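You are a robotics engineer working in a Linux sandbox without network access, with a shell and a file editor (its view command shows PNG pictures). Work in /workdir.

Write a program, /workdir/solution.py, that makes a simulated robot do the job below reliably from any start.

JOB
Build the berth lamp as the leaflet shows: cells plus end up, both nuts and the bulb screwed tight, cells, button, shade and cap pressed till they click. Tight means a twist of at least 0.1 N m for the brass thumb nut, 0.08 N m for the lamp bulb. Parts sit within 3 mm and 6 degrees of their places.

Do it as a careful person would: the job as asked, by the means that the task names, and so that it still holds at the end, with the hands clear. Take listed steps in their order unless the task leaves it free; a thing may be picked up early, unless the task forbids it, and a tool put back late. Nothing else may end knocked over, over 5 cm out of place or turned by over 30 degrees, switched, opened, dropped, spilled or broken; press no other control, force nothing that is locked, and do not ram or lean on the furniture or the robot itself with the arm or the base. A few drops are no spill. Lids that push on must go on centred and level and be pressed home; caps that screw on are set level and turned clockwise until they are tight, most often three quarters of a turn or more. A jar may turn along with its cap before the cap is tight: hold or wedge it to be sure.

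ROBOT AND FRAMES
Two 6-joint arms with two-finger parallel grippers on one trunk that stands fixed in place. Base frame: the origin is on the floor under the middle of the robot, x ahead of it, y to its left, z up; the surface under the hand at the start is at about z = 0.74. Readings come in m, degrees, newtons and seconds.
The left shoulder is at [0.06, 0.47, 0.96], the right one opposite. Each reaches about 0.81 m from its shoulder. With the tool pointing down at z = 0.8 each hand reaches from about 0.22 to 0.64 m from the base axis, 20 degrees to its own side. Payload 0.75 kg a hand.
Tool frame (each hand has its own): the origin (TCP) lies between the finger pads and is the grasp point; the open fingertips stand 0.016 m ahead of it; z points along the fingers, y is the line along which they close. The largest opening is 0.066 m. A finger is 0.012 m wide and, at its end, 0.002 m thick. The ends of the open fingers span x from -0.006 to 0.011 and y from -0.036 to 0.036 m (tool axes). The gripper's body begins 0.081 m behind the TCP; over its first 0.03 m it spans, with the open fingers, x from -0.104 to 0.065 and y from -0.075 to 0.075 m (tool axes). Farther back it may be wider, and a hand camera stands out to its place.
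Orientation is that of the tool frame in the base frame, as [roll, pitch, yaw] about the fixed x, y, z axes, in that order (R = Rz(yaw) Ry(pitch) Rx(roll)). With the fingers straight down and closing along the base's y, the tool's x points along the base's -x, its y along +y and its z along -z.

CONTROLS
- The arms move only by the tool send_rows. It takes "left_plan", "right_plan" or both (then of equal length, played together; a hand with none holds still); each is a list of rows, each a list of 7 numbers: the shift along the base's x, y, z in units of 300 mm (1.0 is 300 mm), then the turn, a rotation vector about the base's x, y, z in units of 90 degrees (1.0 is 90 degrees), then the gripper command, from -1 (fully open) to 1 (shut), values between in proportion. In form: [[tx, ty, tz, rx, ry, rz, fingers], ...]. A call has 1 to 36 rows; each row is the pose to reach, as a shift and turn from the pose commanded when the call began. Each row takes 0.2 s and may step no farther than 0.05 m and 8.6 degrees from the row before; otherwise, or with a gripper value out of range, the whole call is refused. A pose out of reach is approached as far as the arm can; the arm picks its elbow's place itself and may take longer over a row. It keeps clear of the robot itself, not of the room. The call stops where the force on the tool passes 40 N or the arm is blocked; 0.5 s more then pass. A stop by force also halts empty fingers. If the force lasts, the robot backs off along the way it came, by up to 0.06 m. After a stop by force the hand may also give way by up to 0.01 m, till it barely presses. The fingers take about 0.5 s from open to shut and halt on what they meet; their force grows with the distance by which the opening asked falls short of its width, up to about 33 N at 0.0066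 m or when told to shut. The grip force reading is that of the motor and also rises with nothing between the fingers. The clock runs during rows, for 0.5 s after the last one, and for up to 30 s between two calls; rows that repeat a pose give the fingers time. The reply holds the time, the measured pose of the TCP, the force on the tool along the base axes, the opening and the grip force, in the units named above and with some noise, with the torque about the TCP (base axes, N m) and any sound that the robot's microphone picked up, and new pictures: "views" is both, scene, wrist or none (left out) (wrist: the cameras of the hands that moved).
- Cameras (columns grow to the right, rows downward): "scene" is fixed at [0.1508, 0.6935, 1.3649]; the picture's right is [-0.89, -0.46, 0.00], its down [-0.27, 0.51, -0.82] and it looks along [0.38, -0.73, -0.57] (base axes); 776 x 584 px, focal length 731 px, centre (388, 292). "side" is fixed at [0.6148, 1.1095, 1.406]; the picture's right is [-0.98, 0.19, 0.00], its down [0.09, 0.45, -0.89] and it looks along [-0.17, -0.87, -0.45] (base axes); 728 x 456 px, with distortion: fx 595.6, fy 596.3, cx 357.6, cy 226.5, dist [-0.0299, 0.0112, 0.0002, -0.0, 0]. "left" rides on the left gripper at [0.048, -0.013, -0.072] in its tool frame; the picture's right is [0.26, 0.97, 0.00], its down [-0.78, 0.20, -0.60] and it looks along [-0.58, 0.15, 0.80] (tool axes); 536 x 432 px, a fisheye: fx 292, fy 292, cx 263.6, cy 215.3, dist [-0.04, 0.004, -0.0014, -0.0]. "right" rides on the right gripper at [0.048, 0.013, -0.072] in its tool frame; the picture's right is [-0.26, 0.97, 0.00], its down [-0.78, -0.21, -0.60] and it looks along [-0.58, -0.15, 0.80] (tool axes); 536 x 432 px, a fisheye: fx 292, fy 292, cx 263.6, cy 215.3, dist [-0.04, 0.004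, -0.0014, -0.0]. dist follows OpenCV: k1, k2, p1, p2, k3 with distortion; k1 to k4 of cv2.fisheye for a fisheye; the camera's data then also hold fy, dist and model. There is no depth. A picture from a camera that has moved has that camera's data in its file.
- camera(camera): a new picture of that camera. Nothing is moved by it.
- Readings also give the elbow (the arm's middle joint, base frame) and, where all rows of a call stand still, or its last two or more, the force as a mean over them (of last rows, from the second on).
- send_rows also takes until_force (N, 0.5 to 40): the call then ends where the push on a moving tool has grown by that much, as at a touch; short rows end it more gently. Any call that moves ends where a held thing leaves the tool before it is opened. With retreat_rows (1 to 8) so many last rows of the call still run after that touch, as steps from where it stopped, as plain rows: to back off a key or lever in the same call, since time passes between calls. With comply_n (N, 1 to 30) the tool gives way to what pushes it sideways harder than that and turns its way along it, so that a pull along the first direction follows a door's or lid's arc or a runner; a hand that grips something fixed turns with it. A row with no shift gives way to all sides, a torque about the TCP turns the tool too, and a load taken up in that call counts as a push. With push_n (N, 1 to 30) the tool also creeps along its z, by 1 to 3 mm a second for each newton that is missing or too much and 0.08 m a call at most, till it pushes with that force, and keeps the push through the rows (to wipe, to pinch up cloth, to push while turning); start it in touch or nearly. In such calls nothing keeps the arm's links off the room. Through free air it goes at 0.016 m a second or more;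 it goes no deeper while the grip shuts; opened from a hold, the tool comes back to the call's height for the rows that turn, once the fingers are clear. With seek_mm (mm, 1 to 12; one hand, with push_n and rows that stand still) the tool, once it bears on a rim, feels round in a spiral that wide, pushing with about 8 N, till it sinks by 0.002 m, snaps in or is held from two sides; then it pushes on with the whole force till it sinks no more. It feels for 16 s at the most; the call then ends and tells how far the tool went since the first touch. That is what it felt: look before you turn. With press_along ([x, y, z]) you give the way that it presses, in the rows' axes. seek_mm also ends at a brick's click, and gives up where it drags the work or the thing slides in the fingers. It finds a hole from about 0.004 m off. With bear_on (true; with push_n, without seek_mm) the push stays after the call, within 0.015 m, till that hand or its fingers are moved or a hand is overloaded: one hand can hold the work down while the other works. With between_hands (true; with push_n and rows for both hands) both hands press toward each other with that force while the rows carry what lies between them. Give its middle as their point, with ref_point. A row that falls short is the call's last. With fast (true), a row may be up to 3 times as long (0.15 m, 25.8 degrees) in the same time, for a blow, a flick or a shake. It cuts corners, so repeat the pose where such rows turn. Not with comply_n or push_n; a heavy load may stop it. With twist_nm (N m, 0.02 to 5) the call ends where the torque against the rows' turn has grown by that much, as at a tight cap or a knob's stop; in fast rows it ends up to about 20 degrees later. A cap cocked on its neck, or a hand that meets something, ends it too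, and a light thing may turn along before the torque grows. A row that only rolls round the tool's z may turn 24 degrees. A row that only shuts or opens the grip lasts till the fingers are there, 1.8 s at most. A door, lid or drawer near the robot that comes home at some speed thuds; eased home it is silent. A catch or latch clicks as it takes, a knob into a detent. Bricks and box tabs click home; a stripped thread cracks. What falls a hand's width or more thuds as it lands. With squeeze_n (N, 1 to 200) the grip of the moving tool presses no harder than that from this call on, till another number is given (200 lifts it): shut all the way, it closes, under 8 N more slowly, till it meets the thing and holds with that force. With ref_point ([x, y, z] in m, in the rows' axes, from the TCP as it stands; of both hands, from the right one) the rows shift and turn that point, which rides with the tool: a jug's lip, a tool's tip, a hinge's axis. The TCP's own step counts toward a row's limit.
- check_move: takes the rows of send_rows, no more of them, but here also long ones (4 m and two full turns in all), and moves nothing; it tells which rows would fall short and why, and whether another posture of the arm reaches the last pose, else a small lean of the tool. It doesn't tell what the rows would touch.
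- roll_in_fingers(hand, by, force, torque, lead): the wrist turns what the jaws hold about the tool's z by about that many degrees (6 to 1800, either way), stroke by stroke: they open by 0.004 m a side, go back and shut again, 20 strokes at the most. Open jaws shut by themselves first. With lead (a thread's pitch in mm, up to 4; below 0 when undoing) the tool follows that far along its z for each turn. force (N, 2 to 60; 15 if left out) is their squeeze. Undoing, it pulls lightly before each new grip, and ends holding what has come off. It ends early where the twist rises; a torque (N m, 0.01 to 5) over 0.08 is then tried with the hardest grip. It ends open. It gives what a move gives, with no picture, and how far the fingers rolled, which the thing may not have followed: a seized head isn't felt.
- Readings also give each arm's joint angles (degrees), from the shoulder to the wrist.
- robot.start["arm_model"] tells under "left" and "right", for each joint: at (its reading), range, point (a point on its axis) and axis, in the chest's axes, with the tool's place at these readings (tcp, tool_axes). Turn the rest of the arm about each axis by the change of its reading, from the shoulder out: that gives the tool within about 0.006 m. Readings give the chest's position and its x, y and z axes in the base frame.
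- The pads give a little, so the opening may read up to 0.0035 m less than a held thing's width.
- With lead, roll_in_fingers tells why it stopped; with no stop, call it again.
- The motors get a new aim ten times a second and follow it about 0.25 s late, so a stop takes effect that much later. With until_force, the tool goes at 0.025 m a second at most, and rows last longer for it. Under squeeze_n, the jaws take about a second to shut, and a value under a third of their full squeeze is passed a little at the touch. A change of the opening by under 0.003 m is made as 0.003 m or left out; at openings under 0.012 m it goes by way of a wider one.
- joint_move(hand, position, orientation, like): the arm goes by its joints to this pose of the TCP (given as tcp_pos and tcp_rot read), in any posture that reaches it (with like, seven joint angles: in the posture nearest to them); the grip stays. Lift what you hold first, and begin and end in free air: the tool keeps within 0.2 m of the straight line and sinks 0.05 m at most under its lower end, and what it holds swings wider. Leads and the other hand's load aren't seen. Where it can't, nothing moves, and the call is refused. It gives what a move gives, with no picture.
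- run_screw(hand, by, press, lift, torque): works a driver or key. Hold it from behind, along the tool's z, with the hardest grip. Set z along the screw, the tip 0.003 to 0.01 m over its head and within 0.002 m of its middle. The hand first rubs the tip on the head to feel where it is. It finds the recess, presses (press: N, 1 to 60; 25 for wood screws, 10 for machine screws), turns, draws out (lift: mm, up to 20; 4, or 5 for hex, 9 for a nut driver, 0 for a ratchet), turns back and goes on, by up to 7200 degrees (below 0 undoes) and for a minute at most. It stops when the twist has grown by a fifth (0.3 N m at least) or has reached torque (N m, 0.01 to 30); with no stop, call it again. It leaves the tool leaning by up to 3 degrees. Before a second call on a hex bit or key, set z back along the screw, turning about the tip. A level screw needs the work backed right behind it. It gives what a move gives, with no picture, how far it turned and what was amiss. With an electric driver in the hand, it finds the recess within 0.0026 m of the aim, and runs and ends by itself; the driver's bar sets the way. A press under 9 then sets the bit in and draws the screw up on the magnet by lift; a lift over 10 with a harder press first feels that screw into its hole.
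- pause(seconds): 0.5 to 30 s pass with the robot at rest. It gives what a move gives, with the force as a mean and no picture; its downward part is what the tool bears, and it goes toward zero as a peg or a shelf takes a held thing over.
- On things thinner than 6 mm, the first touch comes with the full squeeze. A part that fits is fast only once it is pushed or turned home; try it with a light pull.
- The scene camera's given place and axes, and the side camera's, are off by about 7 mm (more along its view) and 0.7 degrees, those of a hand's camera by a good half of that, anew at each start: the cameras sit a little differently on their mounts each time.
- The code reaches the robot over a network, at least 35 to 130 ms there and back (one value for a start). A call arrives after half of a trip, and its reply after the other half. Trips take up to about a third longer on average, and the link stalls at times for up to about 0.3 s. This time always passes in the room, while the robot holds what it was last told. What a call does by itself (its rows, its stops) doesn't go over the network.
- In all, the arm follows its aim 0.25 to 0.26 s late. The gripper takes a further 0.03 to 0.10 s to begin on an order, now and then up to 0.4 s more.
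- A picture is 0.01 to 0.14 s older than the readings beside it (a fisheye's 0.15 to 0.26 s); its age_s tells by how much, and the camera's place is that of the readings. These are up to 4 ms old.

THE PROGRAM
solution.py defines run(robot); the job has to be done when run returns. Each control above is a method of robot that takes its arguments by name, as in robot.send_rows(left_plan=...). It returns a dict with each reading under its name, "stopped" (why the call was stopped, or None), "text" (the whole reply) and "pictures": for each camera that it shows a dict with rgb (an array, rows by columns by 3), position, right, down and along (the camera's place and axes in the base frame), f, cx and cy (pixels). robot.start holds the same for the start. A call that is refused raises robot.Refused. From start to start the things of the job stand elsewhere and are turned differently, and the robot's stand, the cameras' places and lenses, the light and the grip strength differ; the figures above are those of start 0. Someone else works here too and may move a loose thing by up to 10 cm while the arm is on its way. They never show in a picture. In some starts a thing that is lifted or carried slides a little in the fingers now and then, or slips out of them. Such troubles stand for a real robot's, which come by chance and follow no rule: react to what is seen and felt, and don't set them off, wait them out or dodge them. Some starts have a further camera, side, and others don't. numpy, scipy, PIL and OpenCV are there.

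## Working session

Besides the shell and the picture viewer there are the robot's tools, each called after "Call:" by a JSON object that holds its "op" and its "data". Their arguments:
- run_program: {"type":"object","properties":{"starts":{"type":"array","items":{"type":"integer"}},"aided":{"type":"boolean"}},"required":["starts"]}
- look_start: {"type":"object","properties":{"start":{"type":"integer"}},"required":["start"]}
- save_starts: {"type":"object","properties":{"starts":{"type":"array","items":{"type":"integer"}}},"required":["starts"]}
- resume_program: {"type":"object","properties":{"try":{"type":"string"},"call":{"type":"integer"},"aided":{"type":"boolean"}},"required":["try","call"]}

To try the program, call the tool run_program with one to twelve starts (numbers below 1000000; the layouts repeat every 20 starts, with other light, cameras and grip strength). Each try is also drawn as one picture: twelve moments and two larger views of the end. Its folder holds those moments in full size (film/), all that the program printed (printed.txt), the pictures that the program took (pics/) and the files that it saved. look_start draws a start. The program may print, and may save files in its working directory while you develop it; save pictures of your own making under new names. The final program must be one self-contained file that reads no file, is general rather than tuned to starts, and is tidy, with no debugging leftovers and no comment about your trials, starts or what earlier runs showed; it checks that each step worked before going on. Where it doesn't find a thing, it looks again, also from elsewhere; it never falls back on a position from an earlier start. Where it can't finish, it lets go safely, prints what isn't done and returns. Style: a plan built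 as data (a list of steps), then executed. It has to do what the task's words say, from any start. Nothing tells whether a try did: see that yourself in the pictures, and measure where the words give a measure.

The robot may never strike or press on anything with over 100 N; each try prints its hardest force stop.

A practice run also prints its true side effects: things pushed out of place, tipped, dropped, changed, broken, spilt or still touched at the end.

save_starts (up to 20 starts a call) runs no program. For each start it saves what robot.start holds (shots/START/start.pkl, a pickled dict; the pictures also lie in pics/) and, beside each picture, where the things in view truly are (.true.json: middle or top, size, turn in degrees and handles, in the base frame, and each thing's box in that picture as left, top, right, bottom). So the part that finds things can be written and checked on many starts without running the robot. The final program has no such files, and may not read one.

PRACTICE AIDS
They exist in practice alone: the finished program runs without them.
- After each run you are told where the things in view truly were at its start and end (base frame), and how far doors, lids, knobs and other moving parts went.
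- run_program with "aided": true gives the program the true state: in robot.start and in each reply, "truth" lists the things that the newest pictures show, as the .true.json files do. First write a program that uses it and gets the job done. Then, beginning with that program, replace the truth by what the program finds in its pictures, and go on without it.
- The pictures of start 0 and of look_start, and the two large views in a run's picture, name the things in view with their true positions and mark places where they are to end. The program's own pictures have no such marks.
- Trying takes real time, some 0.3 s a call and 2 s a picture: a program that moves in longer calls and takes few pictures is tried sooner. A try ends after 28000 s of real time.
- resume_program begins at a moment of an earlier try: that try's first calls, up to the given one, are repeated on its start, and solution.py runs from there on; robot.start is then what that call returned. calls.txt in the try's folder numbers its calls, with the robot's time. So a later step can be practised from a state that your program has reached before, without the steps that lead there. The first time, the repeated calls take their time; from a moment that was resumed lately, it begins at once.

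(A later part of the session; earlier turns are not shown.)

View /workdir/runs/033_start107/film.png

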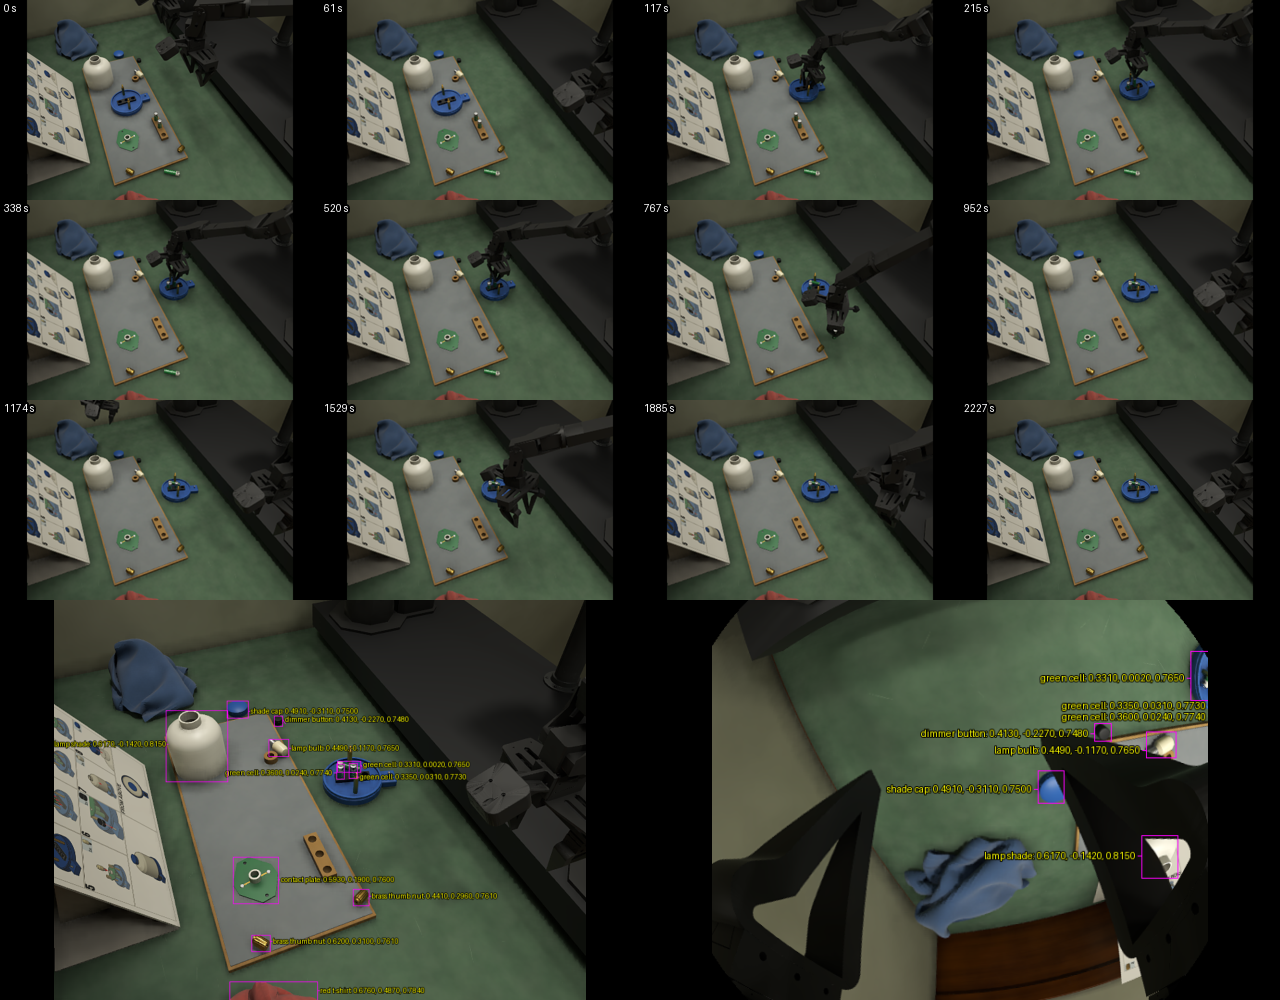

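View /workdir/runs/033_start109/film.png

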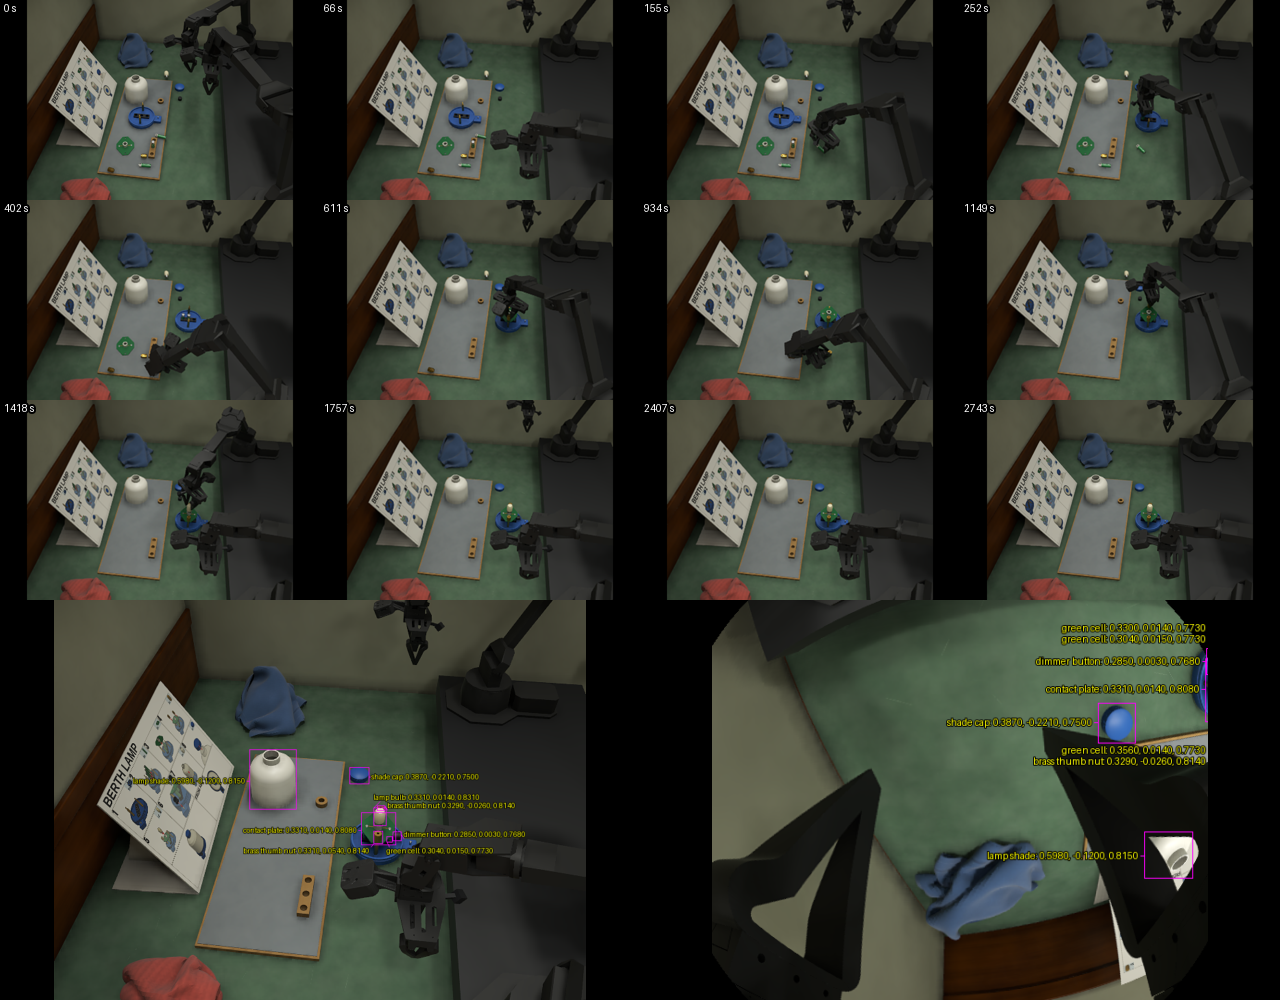

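```bash
cd /workdir; cat src/g_skills.py
```

```text
# ---------------------------------------------------------------- handling loose parts

HOLDER, TAB, TAB_WIDTH = np.array([0, 0, 22.6]) * MM, np.array([-68, 0, 8]) * MM, 35 * MM
LAMP_PLACES = np.array([(0.333, y, TABLE_Z) for y in np.arange(-0.015, 0.04, 0.002)])
SPOTS = np.array([(x, y, TABLE_Z) for x in (0.28, 0.32, 0.36) for y in np.arange(0.15, 0.37, 0.035)])
SURVEY = [(-0.08, 0.18), (-0.08, -0.18), (-0.17, 0.05), (-0.17, -0.05), (-0.1, 0.33), (-0.1, -0.33), (0.08, 0.25),
          (0.08, -0.25), (-0.25, 0.22), (-0.25, -0.22), (0.06, 0.04), (0.06, -0.04), (-0.25, 0.42), (-0.25, -0.42)]


def foot_grip(point, at):
    """The tool's pose to hold the foot at a point of it; the farther the foot stands, the more the hand leans."""
    lean = np.interp(at[0, 3], [LAMP_PLACES[0, 0], 0.5], [12 * DEG, 42 * DEG])
    return at @ hand_pose(point, 0, lean) @ pose(-TIP)


class Handler(Mover):
    """Finds loose parts, takes them and sets them down."""

    def __init__(self, robot):
        super().__init__(robot)
        self.upset = False

    def arm_for(self, point):
        return self.arms[int(point[1] < 0)]

    def get_ready(self):
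        """Finds the board with the first camera that shows it, then the hands' cameras, then the parts."""
        for camera in ('scene', 'side', 'left', 'right'):
            if not self.board and camera in self.robot.start['pictures']:
                self.find_board(View(self.robot.camera(camera=camera)['pictures'][camera]))
        self.stand_clear()
        if not self.board:
            raise Failed('the parts board was not found')
        for arm in self.arms:
            self.find_mount(arm)
        for k, target in enumerate(SURVEY):
            if k < 4 or self.missing():
                self.survey(self.board.place + [*target, 0])

    def survey(self, point):
        """Looks over the table around a point."""
        arm = self.arm_for(point)
        self.travel(arm, self.viewpoint(arm, point, (-0.17, 0, 0.15), allowed=lambda poses: poses[:, 2, 3] > 0.92))
        arm.open(FULL_GAP)
        self.take_stock(self.look(arm))

    def take_stock(self, view):
        self.check_known(view)
        self.find_missing(view)

    def find(self, kind):
        """A loose part of this kind, looked at closely."""
        targets = [self.board.place + [*target, 0] for target in SURVEY]
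        for _ in range(len(SURVEY) + 6):
            parts = [part for part in self.loose() if part.kind is kind]
            if parts:
                part = min(parts, key=lambda part: (part.tilt > 0.3, norm(part.place - self.foot.place)))
                if self.inspect(part):
                    return part
                targets.insert(0, part.place)
            if targets:
                self.survey(targets.pop(0))
        raise Failed(f'no {kind.name} was found')

    def inspect(self, part):
        """Looks closely at a part, if need be from a second side. Tells whether it is there, and else forgets it."""
        arm, kind = self.arm_for(part.middle), part.kind
        along = None if np.sin(part.tilt) < 0.7 else part.pose[:3, 2]
        if along is not None and kind in (CELL, BULB):
            along = np.cross(EZ, along)
        self.park(arm.partner)
        for _ in range(2):
            self.travel(arm, self.viewpoint(arm, part.middle, (0, 0, 0.05 + kind.reach), along))
            arm.open(FULL_GAP)
            view = self.look(arm)
            if kind is FOOT and view.shows_lamp:
                return True
            self.touched(3 * (kind is FOOT))
            found = self.identify(kind, Evidence(view, self.others(arm, part)), view.project(part.heart), part)
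            if found:
                part.move_to(found.pose)
                part.seen_from = found.seen_from
                break
            self.vain.append(arm.tool)
        else:
            self.parts.remove(part)
        self.take_stock(view)
        return part in self.parts

    def best_move(self, part, grips, goals):
        """The cost, the grip, the tool's pose and the arm for taking a part to one of that arm's goals."""
        arms = [arm for arm in self.arms if part.middle[1] * arm.outward > -0.12]
        return min(((*self.plan_move(arm, part, grips, *goals(arm)), arm) for arm in arms), key=lambda move: move[0])

    def pick(self, arm, part, grip, take):
        """Takes a part, and lifts it a little."""
        self.vain.append(take)
        if part.kind.is_round:
            part.pose = take @ inverse(grip.pose)
        hold = inverse(part.pose) @ take
        top = apply(part.pose, part.kind.skin)[:, 2].max()
        along_fingers = EZ - take[2, 1] * take[:3, 1]
        above = along_fingers / along_fingers[2] * max(top - apply(take, TIP)[2] + 0.012, 0.025)
        self.travel(arm, shifted(take, above))
        arm.open(grip.opening)
        if not self.confirm(part, self.look(arm)):
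            raise Failed(f'the {part.kind.name} is no longer where it was')
        arm.go(shifted(part.pose @ hold, above))
        arm.land(part.pose @ hold, TIP, 1.0, 2.0)
        if (apply(arm.tool, TIP) - apply(part.pose @ hold, TIP))[2] > 5 * MM:
            raise Failed(f'the hand met something above the {part.kind.name}')
        arm.shut_on(grip.width, part.kind.name)
        arm.hold(part)
        arm.go(shifted(arm.tool, 0.03 * EZ), 0.006, free=False)
        self.check_load(arm)
        self.vain.pop()

    def check_load(self, arm):
        """Looks how the part sits in the fingers: as it was taken, unless another pose suits the picture better."""
        view = self.look(arm)
        fit, in_hand = self.fit_load(view, arm.as_taken, 0.5, 1)
        for shift, angle, enough in ((2, 6, 0.8), (5, 20, 0.6)):
            if fit.share < enough:
                wider, slid = self.fit_load(view, arm.in_hand, shift, angle)
                if wider.share > max(fit.share + 0.08, 0.45):
                    fit, in_hand, arm.as_taken = wider, slid, slid
        if fit.share > 0.4:
            arm.in_hand = in_hand
        arm.held.pose = arm.tool @ arm.in_hand

    def withdraw(self, arm, play=10 * MM):
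        arm.release(play)
        arm.go(arm.tool @ pose(-0.012 * EZ), 0.006, free=False)
        arm.go(shifted(arm.tool, 0.025 * EZ), free=False)

    def free_spots(self, part, arm):
        """The nearest places on an arm's side of the table with room around them, and a cost for each."""
        spots, others = SPOTS * [1, arm.outward, 1], [other for other in self.parts if other is not part]
        gaps = np.min([np.linalg.norm((spots - other.middle)[:, :2], axis=1) - other.kind.reach for other in others], 0)
        costs = 4 * np.linalg.norm(spots - part.middle, axis=1) + 4 * np.abs(SPOTS[:, 1] - 0.22)
        costs += (np.minimum(gaps - part.kind.reach - 0.04, 0) / 0.015) ** 2
        best = np.argsort(costs)[:4]
        return spots[best], costs[best]

    def resting_places(self, part, arm):
        """Poses on the table that bring a part nearer to standing within an arm's easy reach, and a cost for each."""
        kind, goals, costs = part.kind, [], []
        for spot, cost in zip(*self.free_spots(part, arm)):
            outward = azimuth(spot - arm.chain.shoulder)
            goals += list(spun(kind.resting(np.eye(3), *spot), 12))
            costs += [cost] * 12
            for way in (np.arange(-2, 3) * 40 * DEG if kind.tumbles and part.tilt > 1 else []):
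                goals += list(spun(kind.resting(about(2, outward + way) @ about(1, np.pi / 2), *spot), 4))
                costs += [cost + 8 + abs(way)] * 4
        return np.array(goals), np.array(costs)

    def stage(self, part):
        """Stands a part on a free place within easy reach, or lays it so that the next grip can."""
        grips = grips_of(part.kind, 175 if part.kind.tumbles else 45)
        cost, grip, take, arm = self.best_move(part, grips, functools.partial(self.resting_places, part))
        if cost > 60:
            raise Failed(f'there is no room to take the {part.kind.name}')
        self.pick(arm, part, grip, take)
        self.set_down(arm)

    def set_down(self, arm):
        """Sets the part in hand on a free place; where it cannot be made to rest there, as it lies in the fingers."""
        part = arm.held
        goals, costs = self.resting_places(part, arm)
        as_held = [part.kind.resting(spin @ part.pose[:3, :3], *spot) for spot in self.free_spots(part, arm)[0]
                   for spin in about(2, np.arange(12) * 30 * DEG)]
        goal = self.plan_put(arm, np.vstack([goals, as_held]), np.r_[costs, np.full(len(as_held), 80)])
        self.travel(arm, shifted(goal, 0.02 * EZ) @ inverse(arm.in_hand))
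        self.check_load(arm)
        arm.land(shifted(goal, -2 * MM * EZ) @ inverse(arm.in_hand), arm.in_hand[:3, 3], 3.0, 1.5, 7 * MM)
        part.pose, part.seen_from = shifted(goal, (part.place - goal[:3, 3]) * [1, 1, 0]), np.inf
        self.withdraw(arm, 14 * MM)

    def recover(self):
        """After a mishap, sets down a loose part that the hand holds, or else draws the hand back as far as it can."""
        if self.upset:
            arm = self.busy
            self.touched(1.5)
            with contextlib.suppress(Failed):
                self.park(arm.partner)
            if arm.held and not arm.held.carrier:
                self.set_down(arm)
            else:
                arm.release()
                with contextlib.suppress(Failed):
                    arm.regain_aim()
                    self.withdraw(arm)
            self.upset = False

    def lamp_place(self):
        """Where the left elbow is as much bent over the right post as the right one is over the bulb."""
        elbows = [arm.posture(hand_pose(LAMP_PLACES + offset))[:, 2]
                  for arm, offset in zip(self.arms, ([0, -0.04, 0.095], [0, 0, 0.115]))]
        return LAMP_PLACES[np.minimum(*elbows).argmax()]

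    def in_the_way(self, part, place):
        """Whether a part lies near the foot's way to a place."""
        way = np.linspace(self.foot.place, place - 0.048 * EX, 20)
        return np.linalg.norm((way - part.middle)[:, :2], axis=1).min() < 0.08 + part.kind.reach

    def fetch_foot(self):
        """Brings the heavy foot to where both hands reach it from above; by its tab while its holder is too far."""
        foot, place = self.find(FOOT), self.lamp_place()
        for _ in range(12):
            part = next((part for part in self.loose() if part.kind.tumbles and self.in_the_way(part, place)), None)
            if part and self.inspect(part) and self.in_the_way(part, place):
                self.stage(part)
        if min(strain(arm.posture(foot_grip(HOLDER, foot.pose))) for arm in self.arms) > 0.7:
            self.draw_foot(TAB, TAB_WIDTH, foot.place - 0.06 * EX)
        self.draw_foot(HOLDER, FOOT.width, place)

    def draw_foot(self, point, width, place):
        """Grips the foot at a point of it, slides it to a place and looks whether it is there."""
        foot, grasp = self.foot, functools.partial(foot_grip, point)
        arm = min(self.arms, key=lambda arm: strain(arm.posture(grasp(foot.pose))))
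        self.travel(arm, shifted(grasp(foot.pose), 0.065 * EZ))
        arm.open(width + 10 * MM)
        for height in (0.03, 0.012):
            if not self.look(arm).shows_lamp:
                raise Failed('the lamp foot is no longer where it was')
            arm.go(shifted(grasp(foot.pose), height * EZ))
        arm.land(grasp(foot.pose), TIP, 1.5, 2.0)
        arm.shut_on(width, FOOT.name)
        self.slide_foot(arm, place - 6 * MM * EX, grasp)
        self.withdraw(arm)
        arm.go(shifted(arm.tool, 0.04 * EZ))
        if not self.look(arm).shows_lamp or norm((foot.place - place)[:2]) > 0.014:
            raise Failed('the lamp foot did not come along')

    def slide_foot(self, arm, place, grasp):
        """Slides the gripped foot to a place, pulling as hard as it takes."""
        pull, self.foot_doubt = 3.0, sliding(5, 5)
        where = lambda: apply(arm.tool, TIP) - apply(grasp(pose()), TIP)
        for _ in range(25):
            here = where()
            way = (place - here) * [1, 1, 0]
            self.foot.pose = pose(np.r_[here[:2], self.floor(here)])
            if norm(way) < 0.007 or arm.gap < FOOT.width / 2:
                break
            step = unit(way) * min(norm(way), 0.02)
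            there = np.r_[(here + step)[:2], self.floor(here + step + 0.03 * EX)]
            more = arm.exerting(pull * unit(way) + 2 * EZ, TIP)
            aims = [aim + more for aim in arm.aims(arm.line(grasp(pose(there)), 0.005))[0]]
            arm.send(aims + aims[-1:])
            gained = (where() - here) @ unit(way)
            pull = np.clip(pull + (norm(step) - gained) / (4 * MM), 0, 18)
        arm.follow([arm.q], free=False)
```

```bash
cd /workdir; cat src/h_main.py src/b_models.py
```

```text
# ---------------------------------------------------------------- building the lamp

class Step:
    """A part's place on its base (mm), and how it is made fast there.

    The heights are those of its lower end where it meets the mouth, where it is surely inside and where it is home.
    It is pressed till it clicks, or screwed to a twist (N m) on a thread of some pitch, or just laid on.
    The hand may slant to its axis by some degrees. One that covers the lamp hides it from the hand that holds it.
    """

    def __init__(self, name, kind, base, at, heights, click=False, twist=0, pitch=0,
                 squeeze=200, slant=0, covers=False):
        self.name, self.kind, self.base, self.at = name, kind, base, np.array([*at, 0]) * MM
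        self.mouth, self.inside, self.home = np.array(heights) * MM
        self.click, self.twist, self.pitch, self.squeeze = click, twist, pitch * MM, squeeze
        self.slant, self.covers = slant, covers


PLAN = [Step('far cell', CELL, FOOT, WELLS[0], (26.2, 23.2, 8), click=True),
        Step('middle cell', CELL, FOOT, WELLS[1], (26.2, 23.2, 8), click=True),
        Step('near cell', CELL, FOOT, WELLS[2], (26.2, 23.2, 8), click=True),
        Step('contact plate', PLATE, FOOT, (0, 0), (72.8, 61.5, 58.8), slant=25),
        Step('left nut', NUT, FOOT, POSTS[0], (72.8, 69.8, 61.6), twist=0.1, pitch=0.8),
        Step('right nut', NUT, FOOT, POSTS[1], (72.8, 69.8, 61.6), twist=0.1, pitch=0.8),
        Step('bulb', BULB, PLATE, (0, 0), (16.9, 13.9, 4.8), twist=0.08, pitch=2.5, squeeze=18),
        Step('button', BUTTON, FOOT, PIN, (28, 25, 17.5), click=True),
        Step('shade', SHADE, FOOT, (0, 0), (23.2, 20.8, 18), click=True, slant=20, covers=True),
        Step('cap', CAP, SHADE, (0, 0), (126, 123, 116), click=True, slant=20)]

ABOVE_BULB = 0.128
STROKE = 160 * DEG
TRIES = 10


class Builder(Handler):
    """Puts the parts on the lamp."""

    def __init__(self, robot):
        super().__init__(robot)
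        self.placed = {}

    def site(self, step):
        """The frame along whose z the step's part goes in."""
        return self.all_of(step.base)[0].pose @ pose(step.at)

    def height(self, step, part):
        return apply(inverse(self.site(step)), part.place)[2]

    def seat(self, step, height):
        return self.site(step) @ pose(height * EZ)

    def seats(self, step):
        return spun(self.seat(step, step.home), 24 if step.kind.is_round else 1)

    def take(self, step):
        """Takes a part with a grip that suits its step, after standing it up or bringing it nearer if need be."""
        for _ in range(5):
            part = self.find(step.kind)
            if part.tilt < 0.5:
                grips = grips_of(step.kind, step.slant)
                cost, grip, take, arm = self.best_move(part, grips, lambda _: (self.seats(step), 0.0))
                if cost < 10:
                    self.pick(arm, part, grip, take)
                    return arm
            self.stage(part)
        raise Failed(f'the {step.kind.name} could not be taken upright')

    def watch(self, arm):
        """Looks where the part in hand is, also with the other hand's camera if that stands by."""
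        self.check_load(arm)
        other = arm.partner
        if not other.parked:
            view, twin = self.look(other), Part(arm.held.kind, arm.held.pose)
            fit = Fit([view], [twin], {twin: spread(3, 1.5)}, self.others(other, arm.held), 3.0)
            if fit.roughly().finely(lenience=LENIENCE).share > 0.5:
                arm.held.pose, arm.in_hand = twin.pose, inverse(arm.tool) @ twin.pose

    def insert(self, arm, step):
        """Brings the part in hand over its place and lets it sink in, all round, under a light push.

        A cover that catches on one side tips toward the other, so the next try aims a little that way.
        """
        part = arm.held
        seat = inverse(self.site(step)) @ self.plan_put(arm, self.seats(step), wound=bool(step.twist))
        tool_at = lambda z: self.site(step) @ shifted(seat, (z - step.home) * EZ) @ inverse(arm.in_hand)
        self.travel(arm, tool_at(ABOVE_BULB if step.covers else step.mouth + 0.015))
        if step.covers:
            self.stand_by(arm.partner, apply(self.site(step), 0.03 * EZ), tool_at(step.home))
        self.watch(arm)
        arm.go(tool_at(step.mouth + 4 * MM), 0.004)
        for _ in range(8):
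            for _ in range(2):
                self.watch(arm)
                arm.take_aim(tool_at(step.mouth), arm.in_hand[:3, 3], 0.5, 1.0, 4 * MM, 6)
            self.sink(arm, step, tool_at)
            self.watch(arm)
            if self.height(step, part) + step.kind.rim * np.sin(part.tilt) < step.inside:
                return
            if step.covers:
                seat[:2, 3] = 0.5 * seat[:2, 3] + 0.9 * MM * unit(part.pose[:3, 2] @ self.site(step)[:3, :2])
            arm.go(tool_at(step.mouth + 4 * MM), 0.003, free=False)
        raise Failed(f'the {step.name} did not go in')

    def sink(self, arm, step, tool_at):
        """Sets the part in hand on the mouth, feels for the way in, and lowers it till it stops."""
        point = arm.in_hand[:3, 3]
        mouth, height = apply(tool_at(step.mouth), point), lambda: self.height(step, arm.held)
        self.touched()
        for depth in np.array([1, 3, 5]) * MM:
            if height() > step.mouth + 1.5 * MM:
                arm.follow([arm.lowered(point, mouth[2] - depth)], free=False)
        for _ in itertools.islice(arm.comb(point, mouth), 4 if step.covers else None):
            if height() < max(step.mouth - 2.5 * MM, step.inside):
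                break
        for _ in range(10):
            before = height()
            arm.go(tool_at(before - 5 * MM), 0.002, free=False)
            if height() > before - 1.2 * MM:
                break

    def let_go(self, arm, step):
        """Opens the fingers around a part that is in its place."""
        arm.held.pose = self.seat(step, self.height(step, arm.held))
        arm.release()
        arm.regain_aim()
        self.touched()

    def bear_down(self, arm, point, forces):
        """Pushes harder and harder till it clicks."""
        for force in forces:
            if not arm.clicked:
                arm.push(-force * EZ, point)
        arm.relax()
        self.touched()

    def press(self, arm, step, part):
        """Presses the part home, with the fingertips if the grip gives too little. If in vain, it counts as loose."""
        if arm.held:
            self.bear_down(arm, arm.in_hand[:3, 3], (7, 11, 15))
            self.let_go(arm, step)
            self.withdraw(arm)
        for _ in range(2):
            if not arm.clicked:
                self.press_top(arm, step, part)
        if not arm.clicked:
            self.placed.pop(step.name).ride_on(None)
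            raise Failed(f'the {step.name} did not click')

    def press_top(self, arm, step, part):
        self.measure(arm, step, part, 2)
        level, opening = step.kind.top
        touch = hand_pose(apply(part.pose, level * EZ), azimuth(-arm.tool[:3, 0])) @ pose(-TIP)
        arm.go(shifted(touch, 0.012 * EZ))
        arm.open(opening)
        arm.land(shifted(touch, -MM * EZ), TIP, 0.7, 2)
        self.bear_down(arm, TIP, (10, 15, 20, 25, 30, 35))
        arm.go(shifted(touch, 0.02 * EZ), free=False)

    def measure(self, arm, step, part, rise):
        """Looks how high a part stands in its place, which is known to about rise (mm), and whether it shows there."""
        view, twin = self.look(arm), Part(part.kind, self.seat(step, self.height(step, part)))
        fit = Fit([view], [twin], {twin: spread([0.25, 0.25, rise], 0.7)}, self.others(arm, part), 3.0)
        seen = fit.finely((6, 4, 3, 2), LENIENCE).share > 0.45
        if seen:
            part.pose = self.seat(step, self.height(step, twin))
        return seen

    def stands(self, arm, step, part):
        """Whether a part shows in its place, from where the hand is or else from a better viewpoint."""
        here, seen = arm.tool, self.measure(arm, step, part, 3)
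        if not seen:
            self.travel(arm, self.viewpoint(arm, part.middle, (0, 0, 0.05 + part.kind.reach)))
            seen = self.measure(arm, step, part, 3)
            self.travel(arm, here)
        return seen

    def regrip(self, arm, step, part, angle, offset):
        """Takes a part on its thread anew, with the wrist at an angle and the part's axis by offset off the wrist's."""
        arm.open(step.kind.width + 10 * MM)
        arm.unwind(angle)
        self.measure(arm, step, part, 1)
        point = np.array([offset, 0, TIP[2]])
        level = apply(part.pose, (step.kind.heights[0] - 2 * MM) * EZ)
        T = hand_pose(level, azimuth(-arm.tool[:3, 0])) @ pose(-point)
        error = difference(arm.tool @ pose(point), T @ pose(point))
        if norm(error[:2]) > 0.7 * MM or abs(error[2]) > 2.5 * MM or norm(error[3:5]) > 1.5 * DEG:
            arm.land(shifted(T, -MM * EZ), point, 0.6, 1.2, 4 * MM)
        arm.shut_on(step.kind.width, step.name, step.squeeze)

    def run_down(self, arm, step, part, idle):
        """Turns a part by one long stroke, and tells whether it met its seat. idle gathers the torques on the way."""
        start, gap, seated = arm.q @ arm.roll, arm.gap, False
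        for torque in arm.twist(STROKE - start, 20 * DEG, step.pitch, 1.5):
            seated = torque > np.median(idle) + 0.09 or arm.gap < gap - 0.8 * MM
            if seated:
                break
            idle.append(torque)
        arm.relax()
        if arm.held:
            self.let_go(arm, step)
        else:
            part.pose = part.pose @ pose(step.pitch * (start - arm.q @ arm.roll) / (2 * np.pi) * EZ)
            self.touched(1.0)
        return seated

    def tighten(self, arm, step, part):
        """Turns a seated part till the fingers slip on it, and gives the torque that is read then."""
        self.regrip(arm, step, part, 0, 2.5 * MM)
        torques = sorted(arm.twist(42 * DEG, 7 * DEG, step.pitch, 4))
        arm.relax()
        self.touched(1.5)
        return np.mean(torques[-3:])

    def screw(self, arm, step, part):
        """Runs the part down stroke by stroke, and tightens it on its seat."""
        idle = [0.1]
        for _ in range(16):
            if not arm.held:
                self.regrip(arm, step, part, -STROKE, 1.0 * MM)
            tight = self.run_down(arm, step, part, idle) and self.tighten(arm, step, part) > np.mean(idle) + step.twist
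            if tight and self.height(step, part) < step.home + 3 * MM:
                self.withdraw(arm)
                return
        raise Failed(f'the {step.name} did not get tight on its seat')

    def lay(self, arm, step, part):
        if arm.held:
            self.let_go(arm, step)
            self.withdraw(arm)
        if not self.stands(arm, step, part) or self.height(step, part) > step.home + 3 * MM:
            raise Failed(f'the {step.name} does not lie in its place')

    def mount(self, step):
        """Does what is left of a step: takes the part, puts it in and makes it fast."""
        arm, part = self.busy, self.placed.get(step.name)
        if part and not self.stands(arm, step, part):
            self.parts.remove(self.placed.pop(step.name))
        if step.name not in self.placed:
            arm = self.take(step)
            part, arm.clicked = arm.held, False
            self.insert(arm, step)
            part.ride_on(self.all_of(step.base)[0])
            self.placed[step.name] = part
            self.park(arm.partner)
        fasten = self.press if step.click else self.screw if step.twist else self.lay
        fasten(arm, step, part)
        part.pose = self.seat(step, step.home)

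    def attempt(self, name, action):
        """Tries an action till it works, freeing the hands after each mishap. Tells whether it worked."""
        for _ in range(TRIES):
            try:
                self.recover()
                action()
                return True
            except (Failed, self.robot.Refused, np.linalg.LinAlgError) as mishap:
                print(f'While {name}: {mishap}.')
                self.upset = True
        return False


def run(robot):
    builder = Builder(robot)
    tasks = [('finding the parts', builder.get_ready), ('bringing the foot within reach', builder.fetch_foot),
             *((f'fitting the {step.name}', functools.partial(builder.mount, step)) for step in PLAN)]
    while tasks and builder.attempt(*tasks[0]):
        tasks.pop(0)
    builder.attempt('taking the hands away', builder.stand_clear)
    print('Not done: ' + ', '.join(name for name, _ in tasks) + '.' if tasks else 'The lamp is built.')


# ---------------------------------------------------------------- models (mm)

TABLE_Z, BOARD_Z = 0.740, 0.752
TABLE = [block(640, 1100, -30, -12, MAT, (-180, 0)), *[block(110, 290, -30, -12, MAT, (195, y)) for y in (-405, 405)]]
RACK_HOLES = [(-80, 124), (-80, 160), (-80, 196)]
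RING = (-80, -125)
BOARD_SIZE = np.array([0.25, 0.6])
BOARD_MODEL = [block(250, 600, -12, -0.4, WOOD), block(238.8, 589, -1, 0, GREY),
               block(26, 100, 0, 14, WOOD, RACK_HOLES[1], [rod(7.6, 3, 14, WOOD, hole) for hole in RACK_HOLES]),
               rod(15, 0, 13.5, WOOD, RING, [rod(7.5, 1, 13.5, WOOD, RING)])]

WELLS = [(26, 0), (0, 0), (-26, 0)]
POSTS = [(0, 40), (0, -40)]
PIN = (-77, 0)
FOOT_MODEL = [Lathe([(59, 0), (61.8, 2.5), (61.8, 16.8), (60.8, 18)], BLUE),
              rod(60.8, 18, 23.2, BLUE, bores=[rod(56.7, 18.05, 23.2, BLUE)]), rod(56.71, 17, 18.06, BLUE),
              block(36.5, 35, 0, 15.8, BLUE, (-73.25, 0)), rod(2.1, 15.8, 28, DARK, PIN),
              block(72, 20, 18, 26.2, DARK, bores=[rod(7.15, 18.2, 26.2, HOLE, well) for well in WELLS]),
              *[rod(4.66, 18, 58.8, BRASS, post) for post in POSTS],
              *[rod(2.5, 58.8, 72.8, BRASS, post) for post in POSTS]]

PLATE_MODEL = [prism([(a * x, b * y) for x, y in ((12, 48), (38, 12)) for a in (-1, 1) for b in (-1, 1)], 0, 2.8, GREEN,
                     [rod(3.1, 0, 2.8, HOLE, post) for post in POSTS]),
               rod(10.45, 2.8, 16.9, WHITE, bores=[rod(7.1, 4, 16.9, HOLE)])]
CELL_MODEL = [rod(6.95, 0, 0.3, STEEL), rod(6.95, 0.3, 37.6, GREEN), rod(6.95, 37.6, 48.1, LABEL),
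              rod(6.95, 48.1, 48.4, STEEL), rod(2.7, 48.4, 50.2, STEEL)]
NUT_MODEL = [rod(7.2, 0, 3.6, BRASS, bores=[rod(2.7, 0, 3.6, HOLE)]),
             Lathe([(7.9, 3.6), (8.9, 4), (8.9, 21.7), (8.1, 24)], BRASS, bores=[rod(2.7, 3.6, 24, HOLE)])]
BULB_MODEL = [rod(6.75, 0, 15.4, STEEL),
              Lathe([(7.1, 15.4), (12.5, 21.5), (12.5, 45.1), (10.4, 49.9), (8.8, 52.6)], CREAM)]
BUTTON_MODEL = [Lathe([(9.9, 0), (9.9, 14.7), (9.2, 16)], DARK)]
SHADE_MODEL = [Lathe([(56, 0), (56, 81.5), (50.3, 95.6), (36.6, 105.7), (21, 110)], WHITE),
               rod(21, 110, 126, WHITE, bores=[rod(17.8, 111, 126, HOLE)])]
CAP_MODEL = [Lathe([(24.9, 0), (24.9, 15.2), (15, 19), (1, 21)], BLUE)]


def finger(sign):
    """A finger with its inner edge at y = 0: the wedge, and the knuckle that hides things from the camera."""
    wedge = [(-1.3, 0.08, 16.3), (8.8, 0.08, 16.3), (-1.3, 1.43, 16.3), (8.8, 1.43, 16.3),
             (15.4, 3.44, -18.7), (15.4, 18.3, -18.7), (-26.2, 6.9, -54.7), (-26.2, 16, -54.7)]
    side = [(15, -17), (22, -21), (29, -27), (33, -37), (31, -47), (27, -81), (-24, -81), (-24, -55)]
    knuckle = [(x, y, z) for x, z in side for y in (0.096 * (16 - max(z, -55)), 27)]
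    return [Hull([(x, sign * y, z) for x, y, z in corners], colour)
            for corners, colour in ((wedge, DARK), (knuckle, ANY))]


TIP = np.array([3.5, 0, 16.3]) * MM
FINGERS = {sign: finger(sign) for sign in (1, -1)}


def fingers(gap):
    return [solid.moved(sign * gap / 2 * EY) for sign in FINGERS for solid in FINGERS[sign]]


PALM = [block(50, 150, -110, -81, ANY), block(70, 76, -215, -110, ANY),
        Hull([(x, y, z) for x, z in ((25, -95), (40, -72), (58, -72), (65, -85), (50, -110)) for y in (-26, 26)], ANY),
        Hull([(x, y, z) for x, z in ((-25, -110), (-62, -79), (-104, -95), (-96, -125), (-55, -135))
              for y in (-22, 22)], ANY)]

PLATFORM = [block(400, 1400, 0, 835, ANY)]
CLOTHS = [Hull([(x, y, z) for x, y0, z in ((5, 420, -12), (70, 385, -12), (230, 385, -12), (60, 440, 135),
                                           (200, 440, 135)) for y in (y0, 600)], ANY),
          block(160, 200, -12, 70, ANY, (100, -510))]
LEAFLET = [Hull([(x + t, y, z) for x, z in ((0, 0), (151.5, 262.4)) for y in (-210, 210) for t in (0, 3)], WHITE)]
LEAFLET_STAND = [Hull([(x, y, z) for x, z in ((0, 0), (151.5, 262.4), (200, 0)) for y in (-210, 210)], ANY)]


class Kind:
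    """A sort of part: its model, the material that gives it away, and the least signs of it that are believed.

    The signs are the share of its edges that a picture shows, and the mean evidence of its colours there.
    A round part looks the same when turned about its axis; one that tumbles may lie on its side or its top.
    It is gripped across its width, at one of the heights and with the fingertips one of the depths beyond (mm).
    It is pressed with shut fingers on its very top, unless top gives another height and the opening there.
    """

    def __init__(self, name, solids, colour, signs, width=0, heights=(), depths=(), top=(),
                 is_round=True, tumbles=False):
        self.name, self.solids, self.colour, (self.least_edges, self.least_colour) = name, solids, colour, signs
        self.width, self.heights, self.depths = width * MM, np.array(heights) * MM, np.array(depths) * MM
        self.is_round, self.tumbles = is_round, tumbles
        bulk = max(solids, key=lambda solid: solid.reach)
        self.skin, self.heart = skin(solids, bulk.reach / 4), bulk.centre
        self.height = self.skin[:, 2].max()
        self.rim = np.linalg.norm(self.skin[self.skin[:, 2] < 0.1 * MM, :2], axis=1).max()
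        self.top = np.array(top) * MM if top else (self.height, 0)
        self.middle = EZ * (self.skin[:, 2].min() + self.height) / 2
        self.reach = np.linalg.norm(self.skin - self.middle, axis=1).max()

    def attitudes(self, count):
        """The ways in which it may rest, at count headings."""
        headings = about(2, np.arange(count) * 2 * np.pi / count)
        upright = [np.eye(3)] if self.is_round else list(headings)
        return upright + ([about(1, np.pi), *(headings @ about(1, np.pi / 2))] if self.tumbles else [])

    def resting(self, attitude, x, y, floor):
        """Its pose with its middle above x, y and its lowest point on a floor."""
        offset = attitude @ self.middle
        return pose([x - offset[0], y - offset[1], floor - (self.skin @ attitude[2]).min()], attitude)


BOARD = Kind('parts board', BOARD_MODEL, GREY, (0.2, 0), is_round=False)
FOOT = Kind('lamp foot', FOOT_MODEL, BLUE, (0.3, 0.8), 20.8, is_round=False)
PLATE = Kind('contact plate', PLATE_MODEL, GREEN, (0.3, 0.7), 20.9, [11], [5, 3], is_round=False)
CAP = Kind('shade cap', CAP_MODEL, BLUE, (0.3, 1.2), 49.8, [9], [5, 3])
SHADE = Kind('lamp shade', SHADE_MODEL, WHITE, (0.3, 0.1), 42, [120], [5], top=(109, 50))
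BULB = Kind('lamp bulb', BULB_MODEL, CREAM, (0.3, 0.5), 25, [36], [8, 5], tumbles=True)
CELL = Kind('cell', CELL_MODEL, GREEN, (0.25, 0.25), 13.9, [42, 34, 25], [7, 4.5, 3], tumbles=True)
BUTTON = Kind('button', BUTTON_MODEL, DARK, (0.5, 0.2), 19.4, [10], [5, 3], tumbles=True)
NUT = Kind('thumb nut', NUT_MODEL, BRASS, (0.28, 0.35), 17.6, [16, 12], [7, 4], tumbles=True)
STOCK = [FOOT, PLATE, CAP, SHADE, BULB, CELL, CELL, CELL, BUTTON, NUT, NUT]
```

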